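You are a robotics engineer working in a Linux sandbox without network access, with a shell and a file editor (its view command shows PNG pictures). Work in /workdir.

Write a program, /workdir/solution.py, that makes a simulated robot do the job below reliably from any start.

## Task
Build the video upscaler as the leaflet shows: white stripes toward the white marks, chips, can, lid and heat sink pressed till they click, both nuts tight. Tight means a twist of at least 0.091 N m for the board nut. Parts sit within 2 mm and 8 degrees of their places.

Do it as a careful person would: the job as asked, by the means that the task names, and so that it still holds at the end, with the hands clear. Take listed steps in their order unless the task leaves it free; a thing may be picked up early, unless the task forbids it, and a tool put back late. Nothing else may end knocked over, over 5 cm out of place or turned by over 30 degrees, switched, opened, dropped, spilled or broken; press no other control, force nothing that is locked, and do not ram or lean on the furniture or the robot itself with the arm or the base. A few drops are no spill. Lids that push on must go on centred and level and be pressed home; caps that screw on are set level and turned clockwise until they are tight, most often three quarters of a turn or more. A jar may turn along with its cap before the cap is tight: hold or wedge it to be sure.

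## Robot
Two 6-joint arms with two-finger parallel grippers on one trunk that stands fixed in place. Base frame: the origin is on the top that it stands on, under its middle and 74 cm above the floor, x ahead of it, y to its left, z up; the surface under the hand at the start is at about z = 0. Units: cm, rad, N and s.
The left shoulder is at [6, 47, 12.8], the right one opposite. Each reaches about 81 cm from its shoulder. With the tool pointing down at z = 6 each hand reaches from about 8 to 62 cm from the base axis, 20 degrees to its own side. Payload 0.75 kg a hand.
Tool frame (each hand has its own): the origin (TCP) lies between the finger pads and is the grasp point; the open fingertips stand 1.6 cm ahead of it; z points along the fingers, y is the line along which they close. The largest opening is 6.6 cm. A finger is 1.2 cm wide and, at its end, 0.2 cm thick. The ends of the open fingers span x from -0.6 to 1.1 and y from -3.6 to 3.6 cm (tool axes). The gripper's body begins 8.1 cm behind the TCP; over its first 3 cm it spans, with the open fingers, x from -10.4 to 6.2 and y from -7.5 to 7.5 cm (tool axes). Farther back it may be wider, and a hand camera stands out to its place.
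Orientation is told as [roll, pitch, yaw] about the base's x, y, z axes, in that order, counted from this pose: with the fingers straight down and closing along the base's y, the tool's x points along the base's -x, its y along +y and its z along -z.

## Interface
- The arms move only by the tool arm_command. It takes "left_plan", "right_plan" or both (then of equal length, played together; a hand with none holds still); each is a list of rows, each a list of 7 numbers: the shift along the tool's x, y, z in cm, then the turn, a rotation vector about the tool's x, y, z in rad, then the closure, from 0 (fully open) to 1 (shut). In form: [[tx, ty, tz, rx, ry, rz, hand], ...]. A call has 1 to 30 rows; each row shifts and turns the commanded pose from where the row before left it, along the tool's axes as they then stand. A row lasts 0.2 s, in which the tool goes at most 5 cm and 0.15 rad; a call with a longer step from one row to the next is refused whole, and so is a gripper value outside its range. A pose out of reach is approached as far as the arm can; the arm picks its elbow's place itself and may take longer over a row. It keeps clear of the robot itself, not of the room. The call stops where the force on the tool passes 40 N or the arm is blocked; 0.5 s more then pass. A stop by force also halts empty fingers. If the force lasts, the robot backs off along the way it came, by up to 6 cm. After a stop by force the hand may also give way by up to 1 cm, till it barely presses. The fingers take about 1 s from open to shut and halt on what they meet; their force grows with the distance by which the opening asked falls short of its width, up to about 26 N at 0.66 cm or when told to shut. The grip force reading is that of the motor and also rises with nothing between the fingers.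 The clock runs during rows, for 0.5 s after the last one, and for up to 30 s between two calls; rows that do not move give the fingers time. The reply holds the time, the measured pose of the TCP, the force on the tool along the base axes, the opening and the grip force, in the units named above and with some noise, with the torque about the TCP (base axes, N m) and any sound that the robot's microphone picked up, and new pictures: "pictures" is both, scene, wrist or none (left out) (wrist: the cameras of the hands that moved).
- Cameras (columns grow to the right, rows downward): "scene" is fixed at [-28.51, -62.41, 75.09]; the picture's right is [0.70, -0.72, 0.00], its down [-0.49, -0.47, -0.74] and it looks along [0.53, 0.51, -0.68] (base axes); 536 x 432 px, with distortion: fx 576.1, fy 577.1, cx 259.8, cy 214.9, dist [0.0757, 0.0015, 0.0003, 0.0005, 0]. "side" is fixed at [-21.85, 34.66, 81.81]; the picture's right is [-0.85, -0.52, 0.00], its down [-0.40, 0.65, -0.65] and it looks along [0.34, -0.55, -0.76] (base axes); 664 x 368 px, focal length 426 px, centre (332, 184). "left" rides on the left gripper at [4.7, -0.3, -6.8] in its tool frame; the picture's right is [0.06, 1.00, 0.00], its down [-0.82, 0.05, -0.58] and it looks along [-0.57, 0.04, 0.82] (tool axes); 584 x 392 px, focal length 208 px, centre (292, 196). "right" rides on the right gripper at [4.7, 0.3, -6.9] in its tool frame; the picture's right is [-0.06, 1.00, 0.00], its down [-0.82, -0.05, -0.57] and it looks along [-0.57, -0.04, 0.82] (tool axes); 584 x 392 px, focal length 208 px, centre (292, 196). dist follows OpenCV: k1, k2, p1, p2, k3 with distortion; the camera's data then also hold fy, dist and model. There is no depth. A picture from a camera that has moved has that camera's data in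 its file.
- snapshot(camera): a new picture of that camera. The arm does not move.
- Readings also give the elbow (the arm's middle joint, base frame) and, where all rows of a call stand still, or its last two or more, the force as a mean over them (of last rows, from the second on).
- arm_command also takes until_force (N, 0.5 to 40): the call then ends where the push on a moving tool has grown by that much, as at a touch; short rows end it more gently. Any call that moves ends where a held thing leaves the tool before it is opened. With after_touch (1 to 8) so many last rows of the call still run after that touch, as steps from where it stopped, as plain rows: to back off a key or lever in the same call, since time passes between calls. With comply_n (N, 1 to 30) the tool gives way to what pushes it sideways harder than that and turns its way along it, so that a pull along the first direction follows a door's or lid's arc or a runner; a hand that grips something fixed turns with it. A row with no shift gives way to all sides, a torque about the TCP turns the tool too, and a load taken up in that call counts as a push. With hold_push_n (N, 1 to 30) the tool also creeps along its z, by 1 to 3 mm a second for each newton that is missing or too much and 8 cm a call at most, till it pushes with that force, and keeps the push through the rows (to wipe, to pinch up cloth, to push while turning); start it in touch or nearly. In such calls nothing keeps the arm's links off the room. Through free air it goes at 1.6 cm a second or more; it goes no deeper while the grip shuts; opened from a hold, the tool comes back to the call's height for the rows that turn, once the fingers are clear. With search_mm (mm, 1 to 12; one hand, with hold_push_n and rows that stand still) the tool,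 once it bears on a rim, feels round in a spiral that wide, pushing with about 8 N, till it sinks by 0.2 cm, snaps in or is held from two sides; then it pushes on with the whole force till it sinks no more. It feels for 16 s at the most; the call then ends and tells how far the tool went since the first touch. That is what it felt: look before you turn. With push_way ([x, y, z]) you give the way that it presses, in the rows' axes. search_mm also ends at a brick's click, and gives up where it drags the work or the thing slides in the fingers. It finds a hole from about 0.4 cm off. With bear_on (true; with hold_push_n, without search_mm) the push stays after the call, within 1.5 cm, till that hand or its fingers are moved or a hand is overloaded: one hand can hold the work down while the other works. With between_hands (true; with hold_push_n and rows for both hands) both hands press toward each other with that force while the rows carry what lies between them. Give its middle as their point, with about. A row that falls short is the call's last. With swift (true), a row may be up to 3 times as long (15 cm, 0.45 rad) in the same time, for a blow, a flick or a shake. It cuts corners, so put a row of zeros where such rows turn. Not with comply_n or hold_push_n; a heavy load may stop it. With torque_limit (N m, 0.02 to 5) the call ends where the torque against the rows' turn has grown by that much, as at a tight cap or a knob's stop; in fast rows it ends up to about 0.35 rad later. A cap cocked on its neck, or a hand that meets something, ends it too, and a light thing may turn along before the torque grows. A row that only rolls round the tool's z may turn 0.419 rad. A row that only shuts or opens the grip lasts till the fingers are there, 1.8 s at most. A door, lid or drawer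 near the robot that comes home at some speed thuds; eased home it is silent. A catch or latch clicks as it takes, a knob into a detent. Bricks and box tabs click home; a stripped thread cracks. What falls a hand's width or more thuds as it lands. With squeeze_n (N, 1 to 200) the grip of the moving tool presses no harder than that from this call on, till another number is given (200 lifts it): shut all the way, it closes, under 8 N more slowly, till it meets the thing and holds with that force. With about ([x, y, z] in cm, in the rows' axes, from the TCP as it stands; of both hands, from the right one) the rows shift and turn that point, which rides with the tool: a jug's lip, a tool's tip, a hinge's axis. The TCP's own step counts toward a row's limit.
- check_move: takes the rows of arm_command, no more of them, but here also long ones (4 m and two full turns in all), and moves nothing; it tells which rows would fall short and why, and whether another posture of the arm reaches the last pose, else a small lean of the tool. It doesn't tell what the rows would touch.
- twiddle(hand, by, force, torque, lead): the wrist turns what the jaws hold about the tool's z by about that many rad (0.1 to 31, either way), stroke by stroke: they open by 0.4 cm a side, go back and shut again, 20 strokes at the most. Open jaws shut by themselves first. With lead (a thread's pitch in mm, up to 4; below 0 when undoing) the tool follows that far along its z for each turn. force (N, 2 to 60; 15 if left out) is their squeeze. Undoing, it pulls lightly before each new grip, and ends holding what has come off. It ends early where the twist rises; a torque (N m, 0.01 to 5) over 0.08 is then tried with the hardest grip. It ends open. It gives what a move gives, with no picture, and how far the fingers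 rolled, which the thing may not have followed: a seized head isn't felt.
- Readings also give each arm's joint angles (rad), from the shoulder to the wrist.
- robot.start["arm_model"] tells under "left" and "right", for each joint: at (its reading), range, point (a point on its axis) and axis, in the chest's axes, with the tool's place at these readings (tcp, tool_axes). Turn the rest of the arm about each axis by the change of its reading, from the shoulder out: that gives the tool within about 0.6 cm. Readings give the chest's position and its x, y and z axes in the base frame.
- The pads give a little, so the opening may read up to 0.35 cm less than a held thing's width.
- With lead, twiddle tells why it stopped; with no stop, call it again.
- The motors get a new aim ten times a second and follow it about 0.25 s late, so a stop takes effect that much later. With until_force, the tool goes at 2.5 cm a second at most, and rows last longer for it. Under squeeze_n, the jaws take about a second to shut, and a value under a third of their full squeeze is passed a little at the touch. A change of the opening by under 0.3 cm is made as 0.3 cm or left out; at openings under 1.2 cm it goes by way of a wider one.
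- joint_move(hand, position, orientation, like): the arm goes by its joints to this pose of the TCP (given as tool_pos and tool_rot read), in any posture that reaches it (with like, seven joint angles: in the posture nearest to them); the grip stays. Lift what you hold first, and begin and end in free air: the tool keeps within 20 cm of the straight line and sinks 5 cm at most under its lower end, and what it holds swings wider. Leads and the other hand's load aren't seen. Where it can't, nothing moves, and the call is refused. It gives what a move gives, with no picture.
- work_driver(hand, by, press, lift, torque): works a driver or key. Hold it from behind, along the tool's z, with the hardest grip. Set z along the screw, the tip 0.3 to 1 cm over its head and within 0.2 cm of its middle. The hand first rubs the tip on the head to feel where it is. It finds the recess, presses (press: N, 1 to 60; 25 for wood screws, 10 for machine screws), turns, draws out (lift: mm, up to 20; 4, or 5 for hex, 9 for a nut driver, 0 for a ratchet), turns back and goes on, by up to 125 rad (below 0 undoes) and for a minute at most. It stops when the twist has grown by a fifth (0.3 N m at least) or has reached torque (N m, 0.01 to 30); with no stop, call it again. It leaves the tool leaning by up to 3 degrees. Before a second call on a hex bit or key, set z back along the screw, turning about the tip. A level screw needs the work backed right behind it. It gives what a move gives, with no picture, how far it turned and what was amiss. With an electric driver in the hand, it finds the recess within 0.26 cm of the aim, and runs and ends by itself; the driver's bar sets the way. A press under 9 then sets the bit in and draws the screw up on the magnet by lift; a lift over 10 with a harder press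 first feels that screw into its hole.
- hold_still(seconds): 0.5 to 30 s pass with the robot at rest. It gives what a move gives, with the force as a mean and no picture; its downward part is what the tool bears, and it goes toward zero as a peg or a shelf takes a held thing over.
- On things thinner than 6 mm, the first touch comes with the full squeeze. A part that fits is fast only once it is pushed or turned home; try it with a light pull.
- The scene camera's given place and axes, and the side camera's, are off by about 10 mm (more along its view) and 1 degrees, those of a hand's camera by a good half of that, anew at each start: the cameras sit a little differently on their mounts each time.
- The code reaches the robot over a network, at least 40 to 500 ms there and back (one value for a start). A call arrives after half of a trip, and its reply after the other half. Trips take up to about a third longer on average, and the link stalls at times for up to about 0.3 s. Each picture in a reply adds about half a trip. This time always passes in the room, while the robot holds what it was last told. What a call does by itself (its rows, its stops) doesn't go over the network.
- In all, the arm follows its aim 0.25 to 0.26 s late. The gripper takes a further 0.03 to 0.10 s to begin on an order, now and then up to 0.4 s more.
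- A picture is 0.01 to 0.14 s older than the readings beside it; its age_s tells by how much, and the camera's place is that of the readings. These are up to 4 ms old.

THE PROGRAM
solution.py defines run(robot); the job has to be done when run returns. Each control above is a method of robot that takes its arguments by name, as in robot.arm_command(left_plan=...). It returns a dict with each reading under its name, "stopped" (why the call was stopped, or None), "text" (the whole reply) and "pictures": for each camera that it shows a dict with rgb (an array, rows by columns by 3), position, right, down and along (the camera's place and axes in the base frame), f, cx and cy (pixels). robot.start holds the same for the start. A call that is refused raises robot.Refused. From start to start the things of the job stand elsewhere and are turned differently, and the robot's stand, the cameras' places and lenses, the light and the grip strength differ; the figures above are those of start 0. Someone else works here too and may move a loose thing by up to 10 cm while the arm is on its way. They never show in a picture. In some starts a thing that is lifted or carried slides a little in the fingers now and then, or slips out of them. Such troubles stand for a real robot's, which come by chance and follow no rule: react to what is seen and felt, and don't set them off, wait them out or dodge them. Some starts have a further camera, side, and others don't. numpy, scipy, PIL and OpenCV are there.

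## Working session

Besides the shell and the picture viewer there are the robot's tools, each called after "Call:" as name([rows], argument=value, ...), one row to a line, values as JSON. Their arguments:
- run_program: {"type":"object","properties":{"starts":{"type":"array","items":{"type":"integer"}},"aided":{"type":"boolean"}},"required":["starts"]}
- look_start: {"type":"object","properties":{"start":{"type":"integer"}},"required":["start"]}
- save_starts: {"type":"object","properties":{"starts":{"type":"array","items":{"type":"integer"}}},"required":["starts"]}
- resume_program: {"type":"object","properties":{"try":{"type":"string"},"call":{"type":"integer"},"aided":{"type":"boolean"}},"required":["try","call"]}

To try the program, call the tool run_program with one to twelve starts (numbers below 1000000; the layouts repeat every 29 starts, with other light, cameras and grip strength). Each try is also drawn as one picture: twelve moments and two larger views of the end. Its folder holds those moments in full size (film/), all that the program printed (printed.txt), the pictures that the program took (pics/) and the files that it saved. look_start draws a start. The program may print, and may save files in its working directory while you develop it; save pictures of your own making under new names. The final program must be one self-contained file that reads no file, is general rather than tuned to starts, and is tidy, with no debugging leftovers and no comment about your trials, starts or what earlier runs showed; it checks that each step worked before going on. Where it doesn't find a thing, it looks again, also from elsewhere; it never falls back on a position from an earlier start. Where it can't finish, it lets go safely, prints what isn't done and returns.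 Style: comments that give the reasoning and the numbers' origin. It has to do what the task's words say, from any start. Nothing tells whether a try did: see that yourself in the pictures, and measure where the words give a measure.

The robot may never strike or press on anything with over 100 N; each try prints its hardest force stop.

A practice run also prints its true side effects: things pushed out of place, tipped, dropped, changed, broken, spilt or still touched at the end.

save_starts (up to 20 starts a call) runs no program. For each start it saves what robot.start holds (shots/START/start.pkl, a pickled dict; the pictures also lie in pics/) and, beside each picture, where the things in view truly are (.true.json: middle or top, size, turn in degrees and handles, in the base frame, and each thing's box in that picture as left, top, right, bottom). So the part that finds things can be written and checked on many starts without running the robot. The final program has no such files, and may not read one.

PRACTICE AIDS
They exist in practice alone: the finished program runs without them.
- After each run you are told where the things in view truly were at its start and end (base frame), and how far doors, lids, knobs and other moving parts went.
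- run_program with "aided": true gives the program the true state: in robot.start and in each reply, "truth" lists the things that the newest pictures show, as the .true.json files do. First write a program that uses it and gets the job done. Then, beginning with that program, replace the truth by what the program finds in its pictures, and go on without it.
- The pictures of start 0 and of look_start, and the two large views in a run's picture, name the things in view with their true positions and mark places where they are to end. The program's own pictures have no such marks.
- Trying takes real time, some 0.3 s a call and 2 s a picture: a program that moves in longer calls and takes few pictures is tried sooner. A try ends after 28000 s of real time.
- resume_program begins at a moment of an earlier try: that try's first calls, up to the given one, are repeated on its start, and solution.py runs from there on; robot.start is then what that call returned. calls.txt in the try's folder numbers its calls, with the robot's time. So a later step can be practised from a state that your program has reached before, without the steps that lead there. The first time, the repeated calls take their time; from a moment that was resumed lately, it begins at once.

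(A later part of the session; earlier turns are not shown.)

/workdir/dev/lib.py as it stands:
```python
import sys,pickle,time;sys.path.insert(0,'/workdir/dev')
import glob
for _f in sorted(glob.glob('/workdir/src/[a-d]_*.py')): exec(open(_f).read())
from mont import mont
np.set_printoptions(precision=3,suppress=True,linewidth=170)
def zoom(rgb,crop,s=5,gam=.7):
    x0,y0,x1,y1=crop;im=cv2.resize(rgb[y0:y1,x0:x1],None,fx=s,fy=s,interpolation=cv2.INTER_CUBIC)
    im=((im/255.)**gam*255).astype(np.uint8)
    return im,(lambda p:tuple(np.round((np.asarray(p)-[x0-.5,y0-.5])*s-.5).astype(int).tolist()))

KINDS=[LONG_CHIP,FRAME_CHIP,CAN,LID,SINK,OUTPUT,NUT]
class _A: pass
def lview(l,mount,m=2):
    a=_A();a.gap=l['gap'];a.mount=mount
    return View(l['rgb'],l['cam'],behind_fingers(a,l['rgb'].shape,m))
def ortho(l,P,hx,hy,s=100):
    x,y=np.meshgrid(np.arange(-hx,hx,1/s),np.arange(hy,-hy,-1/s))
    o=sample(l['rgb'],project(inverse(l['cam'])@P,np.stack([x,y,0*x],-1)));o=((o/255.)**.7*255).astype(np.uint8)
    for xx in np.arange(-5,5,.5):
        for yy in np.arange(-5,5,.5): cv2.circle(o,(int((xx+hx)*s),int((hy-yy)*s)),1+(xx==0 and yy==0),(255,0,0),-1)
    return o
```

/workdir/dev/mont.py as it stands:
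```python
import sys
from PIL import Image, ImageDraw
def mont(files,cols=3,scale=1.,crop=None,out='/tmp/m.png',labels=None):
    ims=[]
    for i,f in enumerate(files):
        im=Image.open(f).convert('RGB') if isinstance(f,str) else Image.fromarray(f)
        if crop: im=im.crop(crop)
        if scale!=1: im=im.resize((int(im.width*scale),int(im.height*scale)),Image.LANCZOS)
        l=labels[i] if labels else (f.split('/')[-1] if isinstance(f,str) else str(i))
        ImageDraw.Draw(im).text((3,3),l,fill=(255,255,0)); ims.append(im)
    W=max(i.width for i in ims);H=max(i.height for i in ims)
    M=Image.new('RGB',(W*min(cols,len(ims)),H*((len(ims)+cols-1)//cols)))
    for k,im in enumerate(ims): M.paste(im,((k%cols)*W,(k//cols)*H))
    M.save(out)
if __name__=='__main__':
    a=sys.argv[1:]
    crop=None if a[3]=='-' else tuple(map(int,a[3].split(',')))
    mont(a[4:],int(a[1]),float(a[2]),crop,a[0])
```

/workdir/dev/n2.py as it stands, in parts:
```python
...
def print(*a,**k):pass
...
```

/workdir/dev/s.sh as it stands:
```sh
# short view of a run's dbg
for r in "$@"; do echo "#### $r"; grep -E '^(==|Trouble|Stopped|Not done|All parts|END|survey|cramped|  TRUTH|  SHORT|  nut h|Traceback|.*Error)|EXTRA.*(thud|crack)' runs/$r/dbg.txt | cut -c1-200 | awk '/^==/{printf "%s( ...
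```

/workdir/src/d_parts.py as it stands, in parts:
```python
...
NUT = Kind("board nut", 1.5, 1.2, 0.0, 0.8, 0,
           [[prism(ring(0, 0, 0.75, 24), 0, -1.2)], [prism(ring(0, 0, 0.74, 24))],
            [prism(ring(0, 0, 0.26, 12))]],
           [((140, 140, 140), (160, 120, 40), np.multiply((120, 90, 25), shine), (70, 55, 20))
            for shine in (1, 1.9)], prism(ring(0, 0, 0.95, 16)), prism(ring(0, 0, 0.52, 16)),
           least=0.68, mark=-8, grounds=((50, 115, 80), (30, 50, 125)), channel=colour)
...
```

Call:
run_program(starts=[100,103,107,116,102,109,112,113,115,117,118,119], aided=true)

```text
start 100: the program ran to its end; ended at 1258 s after 1013 calls; force stops 0; side effects: none; picture: runs/025_start100/film.png
truly, at the start (base frame, cm): upscaler board middle [15.5, -0.2, 1.7], turned -85.0 degrees; output board middle [9.9, -30.8, 1.1], turned -102.0 degrees; long scaler chip middle [20.9, -21.7, 1.2], turned -102.0 degrees; frame store chip middle [16.6, -19.7, 1.2], turned -102.0 degrees; frame store chip middle [12.1, -18.8, 1.2], turned -102.0 degrees; clock can middle [7.9, -17.7, 1.3], turned -102.0 degrees; shield lid middle [7.4, -23.8, 0.8], turned -102.0 degrees; heat sink middle [12.9, -24.9, 1.5], turned -102.0 degrees; board nut middle [19.7, -28.6, 1.0], turned -102.0 degrees; board nut middle [18.7, -33.6, 1.0], turned -102.0 degrees; chip tray middle [13.5, -25.2, 0.7], turned -102.0 degrees
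truly, at the end (base frame, cm): upscaler board middle [16.7, -14.3, 2.7], turned -82.0 degrees; output board middle [17.7, -20.9, 4.1], turned -82.0 degrees; long scaler chip middle [20.0, -8.7, 2.9], turned -82.0 degrees; frame store chip middle [11.9, -8.7, 2.9], turned -82.0 degrees; frame store chip middle [15.9, -8.1, 2.9], turned -82.0 degrees; clock can middle [12.5, -14.5, 3.1], turned -81.0 degrees; shield lid middle [16.5, -14.1, 2.9], turned -82.0 degrees; heat sink middle [21.1, -15.0, 4.0], turned -82.0 degrees; board nut middle [22.1, -20.3, 4.1], turned -82.0 degrees; board nut middle [13.4, -21.6, 4.1], turned -83.0 degrees; chip tray middle [13.5, -25.2, 0.7], turned -102.0 degrees; leaflet middle [40.8, -4.5, 13.3], turned -85.0 degrees

start 103: the program ran to its end; ended at 1606 s after 1076 calls; force stops 0; side effects: none; picture: runs/025_start103/film.png
truly, at the start (base frame, cm): upscaler board middle [16.3, 0.2, 1.7], turned -79.0 degrees; output board middle [8.5, -31.8, 1.1], turned -89.0 degrees; long scaler chip middle [17.4, -20.5, 1.2], turned -89.0 degrees; frame store chip middle [12.7, -19.5, 1.2], turned -89.0 degrees; frame store chip middle [8.1, -19.6, 1.2], turned -89.0 degrees; clock can middle [3.7, -19.4, 1.3], turned -89.0 degrees; shield lid middle [4.6, -25.4, 0.8], turned -89.0 degrees; heat sink middle [10.2, -25.4, 1.5], turned -89.0 degrees; board nut middle [17.6, -27.5, 1.0], turned -89.0 degrees; board nut middle [17.7, -32.7, 1.0], turned -89.0 degrees; chip tray middle [10.8, -25.5, 0.7], turned -89.0 degrees; leaflet middle [41.4, -1.2, 13.3], turned -95.0 degrees
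truly, at the end (base frame, cm): upscaler board middle [10.4, -23.3, 2.8], turned -88.0 degrees; output board middle [10.5, -30.0, 3.7], turned -88.0 degrees; long scaler chip middle [14.2, -18.1, 3.5], turned -88.0 degrees; frame store chip middle [10.2, -17.1, 3.4], turned -87.0 degrees; frame store chip middle [6.2, -17.2, 3.2], turned -88.0 degrees; clock can middle [6.2, -23.0, 2.9], turned -88.0 degrees; shield lid middle [10.2, -23.1, 3.0], turned -88.0 degrees; heat sink middle [14.6, -24.6, 4.2], turned -88.0 degrees; board nut middle [15.0, -30.0, 4.0], turned -151.0 degrees; board nut middle [17.2, -24.7, 1.0], turned -80.0 degrees; chip tray middle [11.0, -25.7, 0.7], turned -90.0 degrees; leaflet middle [41.4, -1.2, 13.3], turned -95.0 degrees

start 107: the program ran to its end; ended at 989 s after 897 calls; force stops 0; side effects: none; picture: runs/025_start107/film.png
truly, at the start (base frame, cm): upscaler board middle [17.1, -1.5, 1.7], turned -87.0 degrees; output board middle [8.9, -31.4, 1.1], turned -90.0 degrees; long scaler chip middle [17.9, -20.2, 1.2], turned -90.0 degrees; frame store chip middle [13.3, -19.2, 1.2], turned -90.0 degrees; frame store chip middle [8.7, -19.2, 1.2], turned -90.0 degrees; clock can middle [4.3, -19.0, 1.3], turned -90.0 degrees; shield lid middle [5.1, -25.0, 0.8], turned -90.0 degrees; heat sink middle [10.7, -25.0, 1.5], turned -90.0 degrees; board nut middle [18.1, -27.2, 1.0], turned -90.0 degrees; board nut middle [18.1, -32.4, 1.0], turned -90.0 degrees; chip tray middle [11.3, -25.2, 0.7], turned -90.0 degrees
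truly, at the end (base frame, cm): upscaler board middle [16.9, -1.5, 1.7], turned -88.0 degrees; output board middle [17.1, -8.2, 2.9], turned -88.0 degrees; long scaler chip middle [20.7, 3.6, 1.9], turned -88.0 degrees; frame store chip middle [12.7, 4.5, 1.9], turned -88.0 degrees; frame store chip middle [16.7, 4.7, 1.9], turned -88.0 degrees; clock can middle [12.7, -1.3, 2.0], turned -88.0 degrees; shield lid middle [16.7, -1.3, 1.8], turned -88.0 degrees; heat sink middle [21.2, -2.8, 2.9], turned -88.0 degrees; board nut middle [12.8, -8.5, 3.0], turned -89.0 degrees; board nut middle [21.6, -8.2, 3.0], turned -99.0 degrees; chip tray middle [11.3, -25.2, 0.7], turned -90.0 degrees; leaflet middle [41.1, 2.0, 13.3], turned -94.0 degrees

start 116: the program ran to its end; ended at 1154 s after 1041 calls; force stops 0; side effects: none; picture: runs/025_start116/film.png
truly, at the start (base frame, cm): upscaler board middle [17.9, 5.4, 1.7], turned -117.0 degrees; output board middle [7.8, -30.8, 1.1], turned -103.0 degrees; long scaler chip middle [19.2, -22.0, 1.2], turned -103.0 degrees; frame store chip middle [15.0, -20.0, 1.2], turned -103.0 degrees; frame store chip middle [10.5, -18.9, 1.2], turned -103.0 degrees; clock can middle [6.3, -17.7, 1.3], turned -103.0 degrees; shield lid middle [5.6, -23.7, 0.8], turned -103.0 degrees; heat sink middle [11.1, -25.0, 1.5], turned -103.0 degrees; board nut middle [17.8, -28.9, 1.0], turned -103.0 degrees; board nut middle [16.6, -33.9, 1.0], turned -103.0 degrees; chip tray middle [11.6, -25.4, 0.7], turned -103.0 degrees; leaflet middle [40.8, -3.0, 13.3], turned -91.0 degrees
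truly, at the end (base frame, cm): upscaler board middle [17.7, 5.1, 1.7], turned -115.0 degrees; output board middle [14.7, -1.0, 2.9], turned -116.0 degrees; long scaler chip middle [23.4, 7.9, 1.9], turned -116.0 degrees; frame store chip middle [20.3, 10.7, 1.9], turned -115.0 degrees; frame store chip middle [16.7, 12.4, 1.9], turned -115.0 degrees; clock can middle [14.1, 7.3, 2.0], turned -116.0 degrees; shield lid middle [17.6, 5.4, 1.8], turned -116.0 degrees; heat sink middle [20.9, 2.0, 2.9], turned -115.0 degrees; board nut middle [18.8, -2.9, 3.0], turned -130.0 degrees; board nut middle [10.8, 0.8, 3.0], turned -127.0 degrees; chip tray middle [11.6, -25.2, 0.7], turned -103.0 degrees; leaflet middle [40.8, -3.0, 13.3], turned -91.0 degrees

start 102: the program ran to its end; ended at 1111 s after 863 calls; force stops 0; side effects: none; picture: runs/025_start102/film.png
truly, at the start (base frame, cm): upscaler board middle [13.9, 4.3, 1.7], turned -94.0 degrees; output board middle [7.2, -27.6, 1.1], turned -94.0 degrees; long scaler chip middle [17.0, -17.1, 1.2], turned -94.0 degrees; frame store chip middle [12.5, -15.7, 1.2], turned -94.0 degrees; frame store chip middle [7.9, -15.4, 1.2], turned -94.0 degrees; clock can middle [3.5, -14.9, 1.3], turned -94.0 degrees; shield lid middle [3.9, -20.9, 0.8], turned -94.0 degrees; heat sink middle [9.5, -21.3, 1.5], turned -94.0 degrees; board nut middle [16.7, -24.1, 1.0], turned -94.0 degrees; board nut middle [16.3, -29.2, 1.0], turned -94.0 degrees; chip tray middle [10.0, -21.6, 0.7], turned -94.0 degrees
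truly, at the end (base frame, cm): upscaler board middle [14.3, 4.4, 1.7], turned -91.0 degrees; output board middle [14.2, -2.4, 2.9], turned -93.0 degrees; long scaler chip middle [18.4, 9.3, 1.9], turned -91.0 degrees; frame store chip middle [14.5, 10.6, 1.9], turned -91.0 degrees; frame store chip middle [10.5, 10.7, 1.9], turned -91.0 degrees; clock can middle [10.1, 4.9, 2.0], turned -91.0 degrees; shield lid middle [14.1, 4.6, 1.8], turned -91.0 degrees; heat sink middle [18.5, 2.9, 2.9], turned -91.0 degrees; board nut middle [18.5, -2.5, 3.0], turned -93.0 degrees; board nut middle [9.7, -2.3, 3.0], turned -97.0 degrees; chip tray middle [10.0, -21.5, 0.7], turned -94.0 degrees; leaflet middle [35.8, 4.5, 13.3], turned -93.0 degrees

start 109: the program ran to its end; ended at 981 s after 791 calls; force stops 0; side effects: none; picture: runs/025_start109/film.png
truly, at the start (base frame, cm): upscaler board middle [15.4, 1.2, 1.7], turned -99.0 degrees; output board middle [10.3, -30.8, 1.1], turned -86.0 degrees; long scaler chip middle [18.5, -18.9, 1.2], turned -86.0 degrees; frame store chip middle [13.8, -18.3, 1.2], turned -86.0 degrees; frame store chip middle [9.2, -18.6, 1.2], turned -86.0 degrees; clock can middle [4.8, -18.7, 1.3], turned -86.0 degrees; shield lid middle [6.1, -24.7, 0.8], turned -86.0 degrees; heat sink middle [11.7, -24.3, 1.5], turned -86.0 degrees; board nut middle [19.2, -25.9, 1.0], turned -86.0 degrees; board nut middle [19.6, -31.1, 1.0], turned -86.0 degrees; chip tray middle [12.3, -24.4, 0.7], turned -86.0 degrees
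truly, at the end (base frame, cm): upscaler board middle [17.6, 0.7, 1.7], turned -94.0 degrees; output board middle [17.0, -6.0, 2.9], turned -94.0 degrees; long scaler chip middle [21.9, 5.4, 1.9], turned -94.0 degrees; frame store chip middle [18.0, 6.9, 1.9], turned -95.0 degrees; frame store chip middle [14.1, 7.2, 1.9], turned -94.0 degrees; clock can middle [13.4, 1.4, 2.0], turned -94.0 degrees; shield lid middle [17.4, 0.9, 1.8], turned -94.0 degrees; heat sink middle [21.7, -1.0, 2.9], turned -95.0 degrees; board nut middle [21.5, -6.4, 3.0], turned -92.0 degrees; board nut middle [12.7, -5.8, 3.0], turned -94.0 degrees; chip tray middle [12.3, -24.4, 0.7], turned -86.0 degrees; leaflet middle [42.0, -1.9, 13.3], turned -88.0 degrees

start 112: the program ran to its end; ended at 1170 s after 794 calls; force stops 0; side effects: none; picture: runs/025_start112/film.png
truly, at the start (base frame, cm): upscaler board middle [15.0, -0.2, 1.7], turned -97.0 degrees; output board middle [11.0, -31.5, 1.1], turned -98.0 degrees; long scaler chip middle [21.4, -21.7, 1.2], turned -98.0 degrees; frame store chip middle [17.0, -20.0, 1.2], turned -98.0 degrees; frame store chip middle [12.4, -19.4, 1.2], turned -98.0 degrees; clock can middle [8.1, -18.6, 1.3], turned -98.0 degrees; shield lid middle [8.1, -24.6, 0.8], turned -98.0 degrees; heat sink middle [13.6, -25.4, 1.5], turned -98.0 degrees; board nut middle [20.6, -28.6, 1.0], turned -98.0 degrees; board nut middle [19.9, -33.8, 1.0], turned -98.0 degrees; chip tray middle [14.2, -25.7, 0.7], turned -98.0 degrees; leaflet middle [40.0, 0.2, 13.3], turned -89.0 degrees
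truly, at the end (base frame, cm): upscaler board middle [16.9, -0.5, 1.7], turned -92.0 degrees; output board middle [16.7, -7.2, 2.9], turned -92.0 degrees; long scaler chip middle [21.1, 4.4, 1.9], turned -92.0 degrees; frame store chip middle [17.2, 5.7, 1.9], turned -92.0 degrees; frame store chip middle [13.2, 5.8, 1.9], turned -92.0 degrees; clock can middle [12.8, 0.0, 2.0], turned -92.0 degrees; shield lid middle [16.8, -0.3, 1.8], turned -92.0 degrees; heat sink middle [21.1, -2.1, 2.9], turned -91.0 degrees; board nut middle [12.3, -7.1, 3.0], turned -91.0 degrees; board nut middle [21.1, -7.5, 3.0], turned -96.0 degrees; chip tray middle [14.2, -25.7, 0.7], turned -98.0 degrees; leaflet middle [40.0, 0.2, 13.3], turned -89.0 degrees

start 113: the program ran to its end; ended at 1247 s after 760 calls; force stops 0; side effects: none; picture: runs/025_start113/film.png
truly, at the start (base frame, cm): upscaler board middle [15.5, -0.9, 1.7], turned -83.0 degrees; output board middle [9.7, -31.2, 1.1], turned -86.0 degrees; long scaler chip middle [17.9, -19.4, 1.2], turned -86.0 degrees; frame store chip middle [13.3, -18.7, 1.2], turned -86.0 degrees; frame store chip middle [8.7, -19.0, 1.2], turned -86.0 degrees; clock can middle [4.3, -19.1, 1.3], turned -86.0 degrees; shield lid middle [5.5, -25.1, 0.8], turned -86.0 degrees; heat sink middle [11.1, -24.7, 1.5], turned -86.0 degrees; board nut middle [18.6, -26.3, 1.0], turned -86.0 degrees; board nut middle [19.0, -31.5, 1.0], turned -86.0 degrees; leaflet middle [41.0, -2.3, 13.3], turned -77.0 degrees; chip tray middle [11.7, -24.8, 0.7], turned -86.0 degrees
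truly, at the end (base frame, cm): upscaler board middle [15.4, -1.1, 1.7], turned -84.0 degrees; output board middle [16.2, -7.8, 2.9], turned -84.0 degrees; long scaler chip middle [18.8, 4.3, 1.9], turned -84.0 degrees; frame store chip middle [14.7, 5.0, 1.9], turned -83.0 degrees; frame store chip middle [10.7, 4.6, 1.9], turned -84.0 degrees; clock can middle [11.2, -1.2, 2.0], turned -84.0 degrees; shield lid middle [15.2, -1.0, 1.8], turned -83.0 degrees; heat sink middle [19.7, -2.1, 2.9], turned -83.0 degrees; board nut middle [20.5, -7.4, 3.0], turned -98.0 degrees; board nut middle [11.8, -8.4, 3.0], turned -106.0 degrees; chip tray middle [11.7, -24.8, 0.7], turned -86.0 degrees; leaflet middle [41.0, -2.3, 13.3], turned -77.0 degrees

start 115: the program ran to its end; ended at 1018 s after 842 calls; force stops 0; side effects: none; picture: runs/025_start115/film.png
truly, at the start (base frame, cm): upscaler board middle [18.3, 5.1, 1.7], turned -110.0 degrees; output board middle [8.5, -30.4, 1.1], turned -107.0 degrees; long scaler chip middle [20.3, -22.3, 1.2], turned -107.0 degrees; frame store chip middle [16.2, -20.0, 1.2], turned -107.0 degrees; frame store chip middle [11.8, -18.7, 1.2], turned -107.0 degrees; clock can middle [7.7, -17.2, 1.3], turned -107.0 degrees; shield lid middle [6.7, -23.2, 0.8], turned -107.0 degrees; heat sink middle [12.1, -24.8, 1.5], turned -107.0 degrees; board nut middle [18.5, -29.0, 1.0], turned -107.0 degrees; board nut middle [17.0, -34.0, 1.0], turned -107.0 degrees; chip tray middle [12.6, -25.2, 0.7], turned -107.0 degrees; leaflet middle [42.2, -2.7, 13.3], turned -97.0 degrees
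truly, at the end (base frame, cm): upscaler board middle [18.5, 5.0, 1.7], turned -108.0 degrees; output board middle [16.4, -1.3, 2.9], turned -108.0 degrees; long scaler chip middle [23.9, 8.5, 1.9], turned -108.0 degrees; frame store chip middle [16.7, 12.1, 1.9], turned -108.0 degrees; frame store chip middle [20.5, 10.9, 1.9], turned -108.0 degrees; clock can middle [14.7, 6.7, 2.0], turned -108.0 degrees; shield lid middle [18.4, 5.3, 1.8], turned -108.0 degrees; heat sink middle [22.1, 2.4, 2.9], turned -108.0 degrees; board nut middle [20.6, -2.8, 3.0], turned -121.0 degrees; board nut middle [12.2, -0.1, 3.0], turned -124.0 degrees; chip tray middle [12.6, -25.2, 0.7], turned -107.0 degrees; leaflet middle [42.2, -2.7, 13.3], turned -97.0 degrees

start 117: the program ran to its end; ended at 1494 s after 1263 calls; force stops 0; side effects: none; picture: runs/025_start117/film.png
truly, at the start (base frame, cm): upscaler board middle [17.3, 3.8, 1.7], turned -72.0 degrees; output board middle [10.4, -31.8, 1.1], turned -96.0 degrees; long scaler chip middle [20.5, -21.5, 1.2], turned -96.0 degrees; frame store chip middle [16.0, -20.1, 1.2], turned -96.0 degrees; frame store chip middle [11.4, -19.6, 1.2], turned -96.0 degrees; clock can middle [7.0, -19.0, 1.3], turned -96.0 degrees; shield lid middle [7.2, -25.1, 0.8], turned -96.0 degrees; heat sink middle [12.8, -25.6, 1.5], turned -96.0 degrees; board nut middle [20.0, -28.5, 1.0], turned -96.0 degrees; board nut middle [19.5, -33.7, 1.0], turned -96.0 degrees; leaflet middle [42.0, 0.0, 13.3], turned -94.0 degrees; chip tray middle [13.4, -25.9, 0.7], turned -96.0 degrees
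truly, at the end (base frame, cm): upscaler board middle [17.6, 3.3, 1.7], turned -74.0 degrees; output board middle [19.4, -3.2, 2.9], turned -74.0 degrees; long scaler chip middle [20.0, 9.2, 1.9], turned -74.0 degrees; frame store chip middle [15.9, 9.3, 1.9], turned -74.0 degrees; frame store chip middle [12.0, 8.1, 1.9], turned -74.0 degrees; clock can middle [13.5, 2.5, 2.0], turned -73.0 degrees; shield lid middle [17.4, 3.4, 1.8], turned -74.0 degrees; heat sink middle [22.0, 3.1, 2.9], turned -73.0 degrees; board nut middle [15.3, -4.5, 3.0], turned -77.0 degrees; board nut middle [23.7, -2.0, 3.0], turned -83.0 degrees; chip tray middle [13.4, -25.8, 0.7], turned -96.0 degrees; leaflet middle [42.0, 0.0, 13.3], turned -94.0 degrees

start 118: the program ran to its end; ended at 1319 s after 1062 calls; force stops 0; side effects: none; picture: runs/025_start118/film.png
truly, at the start (base frame, cm): upscaler board middle [18.4, -0.2, 1.7], turned -75.0 degrees; output board middle [10.6, -31.2, 1.1], turned -90.0 degrees; long scaler chip middle [19.6, -20.0, 1.2], turned -90.0 degrees; frame store chip middle [15.0, -19.0, 1.2], turned -90.0 degrees; frame store chip middle [10.4, -19.0, 1.2], turned -90.0 degrees; clock can middle [6.0, -18.8, 1.3], turned -90.0 degrees; shield lid middle [6.8, -24.8, 0.8], turned -90.0 degrees; heat sink middle [12.4, -24.8, 1.5], turned -90.0 degrees; board nut middle [19.8, -27.0, 1.0], turned -90.0 degrees; board nut middle [19.8, -32.2, 1.0], turned -90.0 degrees; chip tray middle [13.0, -25.0, 0.7], turned -90.0 degrees
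truly, at the end (base frame, cm): upscaler board middle [18.3, -0.3, 1.7], turned -75.0 degrees; output board middle [19.9, -6.8, 2.9], turned -75.0 degrees; long scaler chip middle [20.9, 5.6, 1.9], turned -75.0 degrees; frame store chip middle [16.7, 5.7, 1.9], turned -75.0 degrees; frame store chip middle [12.8, 4.7, 1.9], turned -75.0 degrees; clock can middle [14.1, -0.9, 2.0], turned -75.0 degrees; shield lid middle [18.0, -0.1, 1.8], turned -75.0 degrees; heat sink middle [22.7, -0.5, 2.9], turned -75.0 degrees; board nut middle [24.3, -5.7, 3.0], turned -80.0 degrees; board nut middle [15.8, -8.0, 3.0], turned -79.0 degrees; chip tray middle [13.0, -25.0, 0.7], turned -90.0 degrees; leaflet middle [39.7, -2.8, 13.3], turned -90.0 degrees

start 119: the program ran to its end; ended at 965 s after 834 calls; force stops 0; side effects: none; picture: runs/025_start119/film.png
truly, at the start (base frame, cm): upscaler board middle [18.8, 2.0, 1.7], turned -87.0 degrees; output board middle [12.8, -31.6, 1.1], turned -89.0 degrees; long scaler chip middle [21.6, -20.2, 1.2], turned -89.0 degrees; frame store chip middle [17.0, -19.3, 1.2], turned -89.0 degrees; frame store chip middle [12.4, -19.4, 1.2], turned -89.0 degrees; clock can middle [8.0, -19.2, 1.3], turned -89.0 degrees; shield lid middle [8.9, -25.2, 0.8], turned -89.0 degrees; heat sink middle [14.5, -25.1, 1.5], turned -89.0 degrees; board nut middle [21.9, -27.2, 1.0], turned -89.0 degrees; board nut middle [22.0, -32.4, 1.0], turned -89.0 degrees; chip tray middle [15.1, -25.3, 0.7], turned -89.0 degrees
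truly, at the end (base frame, cm): upscaler board middle [18.7, 0.2, 1.7], turned -89.0 degrees; output board middle [18.8, -6.6, 2.9], turned -90.0 degrees; long scaler chip middle [22.6, 5.2, 1.9], turned -89.0 degrees; frame store chip middle [14.6, 6.3, 1.9], turned -89.0 degrees; frame store chip middle [18.6, 6.4, 1.9], turned -90.0 degrees; clock can middle [14.5, 0.5, 2.0], turned -89.0 degrees; shield lid middle [18.5, 0.4, 1.8], turned -89.0 degrees; heat sink middle [22.9, -1.2, 2.9], turned -90.0 degrees; board nut middle [23.2, -6.6, 3.0], turned -92.0 degrees; board nut middle [14.4, -6.7, 3.0], turned -103.0 degrees; chip tray middle [15.1, -25.3, 0.7], turned -89.0 degrees; leaflet middle [41.7, -1.9, 13.3], turned -91.0 degrees
```

```bash
cd /workdir && sh dev/s.sh $(ls runs | grep ^025) | cut -c1-260
```

```text
#### 025_start100
survey 7 0.22 0.61
lo(30) fr(103) fr(192) Trouble: the frame store chip has slid in the fingers
  TRUTH 218.5 [('upscal', [15.5, -0.2, 1.7], -85.0, 0), ('frame ', [11.0, 5.4, 3.2], -85.0, 1), ('frame ', [14.9, 6.0, 1.9], -85.0, 0)]
cl(320) sh(385) he(453) ou(551) bo(599) [h -0.03 t 0.167] bo(828) Trouble: the board is not to be seen from close by
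  TRUTH 1039.7 [('upscal', [15.4, -0.1, 1.7], -85.0, 0), ('board ', [20.3, -6.5, 3.0], -85.0, 0), ('board ', [11.6, -7.3, 3.0], -86.0, 0)]
Trouble: the board nut may lie askew, so it goes back to the tray
  TRUTH 1079.7 [('upscal', [15.3, -0.2, 2.0], -85.0, 2), ('board ', [20.3, -6.6, 3.4], -86.0, 2), ('board ', [11.5, -7.3, 3.5], -86.0, 2)]
Trouble: stopped in row 9 (right hand): the held thing left the tool; the commanded pose is now the measured one
  TRUTH 1083.5 [('upscal', [17.3, -10.5, 2.4], -77.0, 4), ('board ', [23.2, -16.1, 4.1], -77.0, 4), ('board ', [14.6, -18.0, 4.4], -78.0, 4)]
Trouble: a pose is out of reach
  TRUTH 1140.7 [('upscal', [17.1, -12.5, 2.6], -79.0, 5), ('board ', [22.7, -18.2, 4.3], -80.0, 5), ('board ', [14.0, -19.8, 4.6], -81.0, 5)]
Trouble: a pose is out of reach
  TRUTH 1199.9 [('upscal', [16.7, -14.3, 2.7], -82.0, 0), ('board ', [22.1, -20.3, 4.1], -82.0, 0), ('board ', [13.4, -21.6, 4.1], -83.0, 0)]
Trouble: a pose is out of reach
  TRUTH 1254.6 [('upscal', [16.7, -14.3, 2.7], -82.0, 0), ('board ', [22.1, -20.3, 4.1], -82.0, 0), ('board ', [13.4, -21.6, 4.1], -83.0, 0)]
Stopped: 6 tries have failed
Not done: board nut
END 1258.3
#### 025_start102
survey 7 0.19 0.82
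lo(31) cramped 6.557841298515113 0.011123442374588066 9.094947e-15 [ 3. -4.  0.]
fr(146) fr(215) cl(287) sh(360) he(434) ou(519) bo(570) [h board t nut]   TRUTH 598.0 [('upscal', [16.4, 0.4, 1.7], -90.0, 0), ('board ', [16.7, -24.0, 1.0], -94.0, 0), ('board ', [20.8, -6.8, 4.3], -91.0, 3)]
[h -0.04 t 0.153] bo(849) [h -0.0 t 0.173] OK END 1110.7
#### 025_start103
survey 7 0.19 0.66
lo(34) fr(132) fr(243) cl(329) sh(415) Trouble: a pose is out of reach
  TRUTH 456.7 [('upscal', [16.3, 0.2, 1.7], -79.0, 0), ('shield', [4.6, -25.4, 0.8], -89.0, 0)]
he(566) ou(672) bo(735) Trouble: the board is not to be seen from close by
  TRUTH 799.6 [('upscal', [16.3, 0.2, 1.7], -79.0, 0), ('board ', [15.9, 7.1, 13.7], -90.0, 1), ('board ', [17.7, -32.7, 1.0], -89.0, 0)]
Trouble: the board nut is not in the fingers
  TRUTH 1370.0 [('upscal', [16.0, 1.6, 1.7], -76.0, 0), ('board ', [22.0, -3.9, 3.0], -140.0, 0), ('board ', [17.7, -32.6, 1.0], -89.0, 0)]
Trouble: the board nut may lie askew, so it goes back to the tray
  TRUTH 1432.5 [('upscal', [16.0, 1.5, 1.9], -76.0, 2), ('board ', [21.9, -4.0, 3.4], -140.0, 2), ('board ', [16.8, -24.9, 1.0], -88.0, 0)]
  SHORT [ 18.674 -27.498   4.335] [-0.311 -0.247 -0.891 -0.019  0.018  0.002]
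Trouble: a pose is out of reach
  TRUTH 1493.6 [('upscal', [11.1, -21.8, 2.9], -76.0, 5), ('board ', [17.0, -27.5, 4.2], -139.0, 5), ('board ', [17.2, -24.6, 1.0], -80.0, 5)]
Trouble: a pose is out of reach
  TRUTH 1548.2 [('upscal', [10.3, -21.8, 2.9], -81.0, 5), ('board ', [15.6, -28.0, 4.1], -144.0, 5), ('board ', [17.2, -24.7, 1.0], -80.0, 5)]
Trouble: a pose is out of reach
  TRUTH 1602.2 [('upscal', [10.4, -23.3, 2.8], -88.0, 4), ('board ', [15.0, -30.0, 4.0], -151.0, 4), ('board ', [17.2, -24.7, 1.0], -80.0, 4)]
Stopped: 6 tries have failed
Not done: board nut, board nut
END 1606.3
#### 025_start107
survey 7 0.18 0.7
lo(28) fr(102) fr(187) cl(261) sh(326) he(371) ou(454) bo(501) [h -0.05 t 0.15] bo(707) [h -0.0 t 0.173] OK END 988.7
#### 025_start109
survey 7 0.18 0.65
lo(29) cramped 1.8819666745284298 0.0 0.0 [ 2.  -0.5  0. ]
  SHORT [21.457  4.792  5.322] [ 0.017  0.56   0.572  0.012 -0.001  0.001]
fr(137) fr(204) cl(271) sh(333) he(401) ou(499) bo(547) [h 0.01 t 0.143] bo(760) [h -0.01 t 0.145] OK END 980.6
#### 025_start112
survey 7 0.18 0.67
lo(33) cramped 1.873934082000945 0.0 -9.094947e-15 [2. 0. 0.]
fr(141) fr(220) cl(299) sh(386) he(479) ou(579) bo(658) [h 0.05 t 0.15] bo(911) [h -0.02 t 0.145] OK END 1170.3
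#### 025_start113
survey 7 0.17 0.65
lo(41) fr(145) fr(234) cl(319) sh(403) he(463) ou(573) bo(636) [h 0.02 t 0.145] bo(942) [h 0.02 t 0.158] OK END 1246.8
#### 025_start115
survey 7 0.2 0.68
lo(29) cramped 5.720742719223146 0.0 2.728484e-14 [ 0.  -5.5  0. ]
fr(143) fr(205) cl(272) sh(335) he(422) ou(519) bo(566) [h -0.01 t 0.153] bo(772) [h -0.02 t 0.183] OK END 1017.8
#### 025_start116
survey 7 0.17 0.73
lo(28) cramped 5.992469010838036 0.0 -3.6379787e-14 [-1. -6.  0.]
  SHORT [23.994  1.903  5.386] [ 0.099  0.519  0.711  0.019 -0.004  0.004]
fr(134) fr(199) cl(258) sh(317) he(385) Trouble: the heat sink has slid in the fingers
  TRUTH 411.0 [('upscal', [16.8, -0.4, 1.7], -115.0, 0), ('heat s', [19.8, -3.5, 6.2], -114.0, 2)]
ou(525) bo(570) [h -0.03 t 0.153] bo(775) [h 0.01 t 0.157] OK END 1154.3
#### 025_start117
survey 7 0.12 0.65
lo(36) cramped 3.6174502624675213 0.0 0.0 [-1.  -3.5  0. ]
fr(149) fr(243) cl(321) sh(394) he(490) ou(576) bo(648) Trouble: the board is not to be seen from close by
  TRUTH 694.0 [('upscal', [16.5, 0.4, 1.7], -75.0, 0), ('board ', [20.0, -28.5, 1.0], -96.0, 0), ('board ', [15.8, 0.9, 13.4], -91.0, 0)]
[h 0.01 t 0.163] bo(1170) [h board t nut]   TRUTH 1195.9 [('upscal', [16.6, 0.3, 1.7], -76.0, 0), ('board ', [14.1, -7.8, 4.4], -76.0, 4), ('board ', [22.6, -5.2, 3.0], -85.0, 0)]
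[h 0.01 t 0.147] OK END 1493.7
#### 025_start118
survey 7 0.16 0.63
lo(32) fr(119) fr(195) cl(272) sh(348) he(425) ou(515) bo(569) [h -0.0 t 0.173] bo(1074) [h 0.01 t 0.157] OK END 1319.2
#### 025_start119
survey 7 0.14 0.64
lo(29) cramped 1.502393144102534 0.0 -1.8189894e-14 [-0.5 -1.5  0. ]
  SHORT [21.957  5.254  5.36 ] [ 0.127  0.459  0.693  0.019 -0.005  0.002]
fr(131)   SHORT [17.891  6.278  5.38 ] [ 0.113  0.365  0.705  0.011 -0.004  0.002]
fr(192) cl(255) sh(316) he(382) ou(457) bo(501) [h -0.04 t 0.147] bo(697) [h -0.03 t 0.185] OK END 964.6
```

```bash
cd /workdir && for r in 100 103; do echo "######## $r"; sed -n '/== board nut/,$p' runs/025_start$r/dbg.txt | grep -v creep | sed -E 's/^(  down [0-9]+).*(.{150})$/\1 ..\2/' | cut -c1-220 | head -60; done
```

```text
######## 100
== board nut 599.4
 cand board nut 0.86 [ 20.9 -28.5] -90 | 0.86 [ 19.8 -33.6] -90 | 0.83 [ 20.9 -28.5] -90
 recog 0.87 -99 0.92 [ 20.9   -28.553   1.6  ] -90.0
 recog 0.92 -42 0.88 [ 20.887 -28.576   1.6  ] -90.0
 recog 0.92 -42 0.88 [ 20.888 -28.561   1.57 ] -90.0
  down 12 ..8|2) (1 -2 125|2) (1 -10 108|1) (1 -11 94|2) (1 -3 77|2) (2 3 67|2) (1 7 53|2) (-1 9 44|2) (0 12 28|2) (-2 3 22|1) (-3 -3 12|2) (-2 1 -1|2) [4. 0. 1.]
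 pick z 1.57 closing [ 0.04  -0.092  0.003] held [ 0.029 -0.052  0.085  0.005  0.005  0.   ] 0.86 1.46
  board 4 [0. 0. 0. 0. 0. 0.]
find_board 4 [16.344  0.085  1.653 -0.138 -0.162  1.649]
find_board 21 [16.738 -0.057  1.362  0.003  0.01  -1.487]
  board 7 [-0.012 -0.005 -0.02  -0.001  0.003  0.   ]
  in hand [-0.     0.001  0.   ] 0.92 1.46
  down 15 ..5 136|1) (6 2 131|2) (5 4 124|1) (7 0 114|2) (-4 3 98|2) (-2 2 85|2) (-4 -1 74|3) (-4 -2 54|1) (-4 -2 53|10) (-4 -1 53|10) (-4 -2 53|14) [ 0. -4.  2.]
   EXTRA 782.5 None stopped in row 5 (right hand): the torque grew by the amount asked; the commanded pose is now the measured one
  nut 15 [21.606 -6.55   4.076]
  reset [-0.03   0.03   0.028 -0.001  0.001 -0.01 ] None
  board 13 [ 0.017 -0.067 -0.017 -0.001  0.002 -0.008]
  down 14 ..-7 -11 101|0) (-6 -16 77|1) (-7 -16 64|-0) (-5 -15 50|-0) (4 -8 36|-0) (6 -1 33|2) (6 4 26|1) (7 5 7|1) (6 9 7|4) (6 11 8|8) (7 11 8|13) [12. -4.  6.]
  nut height -0.03 0.167
== board nut 828.2
 cand board nut 0.86 [ 20.9 -28.5] -90 | 0.86 [ 19.8 -33.6] -90 | 0.83 [ 20.9 -28.5] -90
 recog 0.88 -108 0.94 [ 19.863 -33.669   1.6  ] -90.0
 recog 0.91 -47 0.91 [ 19.878 -33.688   1.6  ] -90.0
 recog 0.91 -47 0.91 [ 19.878 -33.677   1.576] -90.0
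  down 11 ..9|2) (-2 0 121|2) (-2 -2 107|2) (2 4 95|2) (-1 -2 80|2) (-9 4 72|2) (-6 -3 63|3) (4 -3 52|2) (4 3 33|3) (7 -2 26|3) (-3 -4 14|2) (-8 0 0|2) [1. 4. 1.]
 pick z 1.58 closing [-0.002 -0.079  0.   ] held [ 0.076 -0.05   0.044 -0.005 -0.     0.   ] 0.85 1.46
  board 6 [-0.007 -0.019  0.02  -0.001  0.002 -0.002]
find_board 3 [16.579  0.364  1.379 -0.004 -0.015  1.646]
find_board 22 [16.64  -0.071  1.365  0.005  0.008 -1.496]
  board 10 [-0.011  0.005  0.027 -0.002  0.003 -0.001]
  in hand [0.003 0.003 0.   ] 0.9 1.46
  down 13 ..6 127|-0) (-13 -2 123|2) (-5 -3 117|1) (-5 1 115|1) (1 -1 104|2) (2 0 91|2) (1 7 78|2) (1 -3 65|2) (0 0 57|6) (0 0 57|10) (0 0 57|13) [-10.  -0.  -2.]
   EXTRA 998.9 None stopped in row 7 (right hand): the torque grew by the amount asked; the commanded pose is now the measured one
  nut 15 [12.817 -7.292  4.26 ]
  reset [-0.01  -0.04   0.038 -0.002  0.    -0.009] None
  board 5 [0. 0. 0. 0. 0. 0.]
find_board 41 [16.591 -0.121  1.379  0.003  0.009 -1.489]
  board 5 [0. 0. 0. 0. 0. 0.]
find_board 41 [16.622 -0.124  1.385  0.002  0.007 -1.488]
  board 4 [0. 0. 0. 0. 0. 0.]
find_board 37 [16.622 -0.128  1.386  0.002  0.005 -1.486]
Trouble: the board is not to be seen from close by
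  TRUTH 1039.7 [('upscal', [15.4, -0.1, 1.7], -85.0, 0), ('board ', [20.3, -6.5, 3.0], -85.0, 0), ('board ', [11.6, -7.3, 3.0], -86.0, 0)]
  reset [-0.011  0.009 -0.3   -0.008  0.002 -0.   ] None
 cand board nut 
 cand board nut 0.78 [12.8 -7.1] -90 | 0.76 [21.8 -6.4] -90 | 0.50 [15.8 -6.8] -90
 recog 0.83 -85 0.43 [12.823 -7.245  3.   ] -90.0
 recog 0.80 -54 0.85 [12.792 -6.95   3.   ] -90.0
 recog 0.82 -53 0.89 [12.783 -7.308  3.69 ] -90.0
  down 10  (14 3 130|2) (-8 -4 101|2) (-7 -6 93|1) (-8 1 85|2) (-5 7 72|2) (-6 2 61|2) (3 -1 47|2) (7 -2 32|1) (4 0 23|3) (5 3 11|2) (5 -3 0|2) [-6.  1. -0.]
 pick z 3.69 closing [0.056 0.007 0.005] held [ 0.075 -0.049  0.031 -0.001 -0.009  0.   ] 0.89 1.39
Trouble: the board nut may lie askew, so it goes back to the tray
  TRUTH 1079.7 [('upscal', [15.3, -0.2, 2.0], -85.0, 2), ('board ', [20.3, -6.6, 3.4], -86.0, 2), ('board ', [11.5, -7.3, 3.5], -86.0, 2)]
   EXTRA 1082.7 None stopped in row 9 (right hand): the held thing left the tool; the commanded pose is now the measured one
Trouble: stopped in row 9 (right hand): the held thing left the tool; the commanded pose is now the measured one
  TRUTH 1083.5 [('upscal', [17.3, -10.5, 2.4], -77.0, 4), ('board ', [23.2, -16.1, 4.1], -77.0, 4), ('board ', [14.6, -18.0, 4.4], -78.0, 4)]
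  reset [ 0.01   0.    -0.011 -0.001 -0.     0.001] None
 cand board nut 
 cand board nut 0.75 [ 16.5 -17.7] -90 | 0.73 [ 16.5 -16.3] -90 | 0.72 [ 16.6 -14.7] -90 | 0.63 [ 16.5 -16. ] -90 | 0.59 [ 20.1 -16.8] -90
 recog 0.73 -43 0.47 [ 15.381 -17.699   1.6  ] -90.0
######## 103
== board nut 735.9
 cand board nut 0.83 [ 18.7 -27.5] -90 | 0.81 [ 18.8 -32.8] -90 | 0.81 [ 18.8 -27.5] -90
 recog 0.86 -63 0.94 [ 18.741 -27.499   1.6  ] -90.0
 recog 0.91 -44 0.87 [ 18.699 -27.522   1.6  ] -90.0
 recog 0.91 -44 0.87 [ 18.7   -27.508   1.563] -90.0
  down 12 ..) (-1 5 134|2) (-10 -1 122|2) (-13 6 106|1) (-2 0 95|2) (-4 -1 84|2) (7 3 65|3) (7 2 57|3) (4 -3 37|2) (4 -3 22|3) (1 1 12|4) (-2 3 0|2) [-3. -1. -8.]
 pick z 1.56 closing [ 0.    -0.016  0.008] held [ 0.011  0.013  0.028  0.004 -0.002 -0.   ] 0.79 1.39
  board 3 [0. 0. 0. 0. 0. 0.]
find_board 3 [17.581 -0.691  1.36   0.06  -0.05  -1.384]
find_board 24 [17.564  0.174  1.424 -0.003  0.007 -1.386]
  board 3 [0. 0. 0. 0. 0. 0.]
find_board 4 [17.821 -0.978  1.445 -0.014  0.013 -1.384]
find_board 23 [17.545  0.15   1.451 -0.002  0.004 -1.385]
  board 5 [0. 0. 0. 0. 0. 0.]
find_board 1 [17.396 -0.541  1.429 -0.114 -0.134  1.754]
find_board 23 [17.56   0.146  1.455 -0.006  0.005 -1.385]
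Trouble: the board is not to be seen from close by
  TRUTH 799.6 [('upscal', [16.3, 0.2, 1.7], -79.0, 0), ('board ', [15.9, 7.1, 13.7], -90.0, 1), ('board ', [17.7, -32.7, 1.0], -89.0, 0)]
  down 18 ..|2) (-5 2 112|2) (-4 -2 93|2) (-2 -1 81|2) (-3 1 68|2) (-2 -8 55|3) (-2 -6 44|2) (5 -2 26|2) (5 6 11|2) (6 8 2|2) (5 9 1|11) (6 10 0|16) [-4. -1.  2.]
  reset [ 0.019 -0.009  0.012  0.    -0.002 -0.002] None
 cand board nut 
 cand board nut 0.84 [ 18.8 -27.4] -90 | 0.83 [ 18.8 -27.4] -90 | 0.81 [ 18.7 -32.7] -90
 recog 0.88 -56 0.87 [ 18.779 -27.382   1.6  ] -90.0
 recog 0.90 -40 0.89 [ 18.789 -27.363   1.6  ] -90.0
 recog 0.90 -40 0.89 [ 18.788 -27.377   1.631] -90.0
  down 11 ..(-4 -6 132|1) (-4 -11 114|2) (-1 -3 102|3) (1 -12 81|2) (2 -5 68|2) (3 2 49|2) (2 6 45|2) (4 6 38|3) (5 10 29|4) (3 6 15|3) (-4 -1 -5|2) [ 3. -1. -6.]
 pick z 1.63 closing [-0.042 -0.041  0.007] held [0.021 0.009 0.099 0.002 0.001 0.   ] 0.81 1.39
  board 5 [0. 0. 0. 0. 0. 0.]
find_board 3 [17.651 -0.344  1.412  0.004 -0.002 -1.384]
find_board 22 [17.556  0.163  1.449 -0.005  0.005 -1.385]
  board 5 [0. 0. 0. 0. 0. 0.]
find_board 4 [17.645 -0.964  1.349  0.065 -0.056 -1.384]
find_board 23 [17.57   0.151  1.433 -0.006  0.006 -1.384]
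  board 9 [-0.036  0.019 -0.024 -0.    -0.001 -0.001]
  in hand [0.003 0.    0.   ] 0.87 1.39
  down 14 ..|0) (0 -5 130|1) (1 0 115|2) (0 5 106|1) (0 14 102|2) (1 11 84|2) (8 5 70|2) (8 5 66|2) (5 3 56|8) (5 3 56|8) (5 3 56|13) (5 3 55|16) [-10.   7.   1.]
   EXTRA 1039.1 None stopped in row 12 (right hand): the torque grew by the amount asked; the commanded pose is now the measured one
   EXTRA 1049.7 None stopped in row 12 (right hand): the torque grew by the amount asked; the commanded pose is now the measured one
   EXTRA 1099.9 None stopped in row 12 (right hand): the torque grew by the amount asked; the commanded pose is now the measured one
   EXTRA 1124.8 None stopped in row 7 (right hand): the torque grew by the amount asked; the commanded pose is now the measured one
   EXTRA 1209.0 None stopped in row 2 (right hand): the torque grew by the amount asked; the commanded pose is now the measured one
   EXTRA 1256.7 None stopped in row 1 (right hand): the held thing left the tool; the commanded pose is now the measured one
Trouble: the board nut is not in the fingers
  TRUTH 1370.0 [('upscal', [16.0, 1.6, 1.7], -76.0, 0), ('board ', [22.0, -3.9, 3.0], -140.0, 0), ('board ', [17.7, -32.6, 1.0], -89.0, 0)]
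  reset [-0.012 -0.029 -0.132 -0.003 -0.001 -0.001] None
 cand board nut 
 cand board nut 0.82 [ 18.8 -32.7] -90 | 0.75 [23.3 -4. ] -90 | 0.50 [17.6 -5.2] -90
 recog -0.01 3 0.96 [ 20.577 -33.972   1.6  ] -90.0
 recog 0.77 -43 0.83 [23.19  -3.895  3.   ] -90.0
 recog 0.78 -55 0.89 [23.237 -3.661  3.   ] -90.0
 recog 0.80 -52 0.91 [23.22  -3.977  3.717] -90.0
  down 11 ..1|2) (-8 0 124|3) (9 -12 89|0) (8 3 83|2) (8 -1 72|1) (8 -3 66|3) (5 2 58|1) (-9 4 50|2) (-12 4 33|2) (-12 -1 23|1) (-12 2 6|3) (-5 0 -9|1) [0. 0. 4.]
 pick z 3.72 closing [ 0.023 -0.006 -0.006] held [0.01  0.019 0.132 0.    0.    0.   ] 0.89 1.39
Trouble: the board nut may lie askew, so it goes back to the tray
  TRUTH 1432.5 [('upscal', [16.0, 1.5, 1.9], -76.0, 2), ('board ', [21.9, -4.0, 3.4], -140.0, 2), ('board ', [16.8, -24.9, 1.0], -88.0, 0)]
  SHORT [ 18.674 -27.498   4.335] [-0.311 -0.247 -0.891 -0.019  0.018  0.002]
  down 0  (13 38 289|29) [-19.  18.   2.]
  reset [-0.021 -0.048  0.018 -0.004  0.    -0.   ] None
 cand board nut 
 cand board nut 0.76 [ 20.3 -27.2] -90 | 0.76 [ 20.3 -25.7] -90
```

```bash
cd /workdir && cat > dev/b1.py <<'E'
exec(open('dev/lib.py').read());exec(open('src/e_job.py').read())
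ims=[];labs=[]
for r in ('100','103','117'):
    LOG,board,_,off,mount=pickle.load(open('runs/025_start%s/log.pkl'%r,'rb'))
    idx=[i for i,l in enumerate(LOG) if l['tag']==NUT.name and l['tool'][2,3]<8.5 and l['tool'][1,3]>-12]
    print(r,[(i,LOG[i]['tool'][:3,3].round(1).tolist()) for i in idx][:12])
    for i in (idx[0],idx[-1] if r=='117' else idx[5] if r=='100' else idx[2]):
        ims.append(LOG[i]['rgb']);labs.append('%s %d'%(r,i))
mont(ims,2,1.3,out='/tmp/m.png',labels=labs)
E
python3 dev/b1.py; grep -h '^  board' runs/025*/dbg.txt | awk '{print $2}' | sort -n | uniq -c | head -20 | paste -sd' '; for r in 103 118; do echo $r; grep -E 'creep|EXTRA.*(torque|left)|  nut' runs/025_start$r/dbg.txt | awk '/creep/{if($2!=s){printf "\n s%s idle %s:",$2,$5;s=$2};printf " %s",$4;next}/EXTRA/{printf " |T%d",$2;next}{print}' | cut -c1-250; done
```

```text
100 [(65, [21.4, -6.8, 6.0]), (68, [21.6, -6.6, 6.1]), (69, [21.7, -6.7, 7.2]), (73, [12.8, -7.4, 6.0]), (76, [13.1, -7.2, 6.0]), (77, [12.7, -7.3, 7.5]), (79, [12.8, -7.5, 7.0]), (81, [12.8, -7.4, 7.1]), (89, [12.9, -3.8, 8.2]), (90, [12.9, -7.4, 6.5]), (91, [12.8, -7.3, 4.5]), (92, [12.8, -7.3, 5.0])]
103 [(69, [23.1, -5.8, 6.2]), (72, [23.2, -5.7, 6.1]), (75, [23.3, -5.7, 5.7]), (86, [23.1, -6.1, 5.9]), (89, [23.1, -5.8, 6.0]), (92, [23.0, -5.9, 5.8]), (93, [23.5, -6.3, 4.1]), (101, [23.2, -4.0, 6.6]), (102, [23.2, -4.0, 4.4]), (103, [23.1, -4.1, 4.8])]
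117 [(68, [23.7, -5.7, 6.0]), (70, [23.8, -5.5, 6.3]), (72, [23.9, -5.5, 6.4]), (82, [23.6, -5.4, 6.0]), (83, [23.8, -5.4, 7.2]), (87, [15.4, -7.8, 6.2]), (88, [15.4, -7.8, 6.2]), (96, [15.3, -7.8, 6.1]), (97, [15.4, -7.7, 7.3])]
      2 3       3 4       7 5       2 6       1 7       1 8       1 9       3 10       2 11       5 12       7 13       6 14       3 15       5 16      16 17      11 18      13 19      11 20       8 21       7 22
103
 |T1039 |T1049
 s12 idle 0.038: -0.037 -0.027 0.01 -0.023 |T1099
 s14 idle 0.038: -0.017 0.03 |T1124
 s15 idle 0.038: 0.05 0.052 0.137 0.0 0.038 0.017 0.037 -0.003 0.065 0.057 |T1209
 s16 idle 0.038: 0.105 -0.012 0.033 0.03 0.04 -0.025 |T1256 -0.022 -0.028 -0.048 -0.033 -0.03 0.013 -0.018 0.012 0.012 -0.012 -0.003 0.015 0.007 -0.02
118
 |T686
 s7 idle 0.013: 0.04 |T703 |T712
 s9 idle 0.013: 0.043 0.023 0.017 0.017 -0.005 0.038 0.013 0.01 0.037 -0.012 0.013 |T802
 s11 idle 0.013: 0.025 0.007 -0.0 0.017 0.013 0.027 0.03 0.023 0.025 |T879
 s13 idle 0.013: 0.013 0.02 0.033 0.035 -0.002 0.033 0.003 0.012 |T940
 s14 idle 0.013: 0.01 0.008 0.035 0.027 0.032 0.032 0.008 0.032 0.015 0.022 0.028 |T1020
 s15 idle 0.013: 0.075 0.097 0.11 0.173  nut 15 [25.548 -5.821  4.043]
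  nut height -0.0 0.173
 |T1256 0.062 0.102 0.093 0.157  nut 15 [16.983 -8.095  4.03 ]
  nut height 0.01 0.157
```

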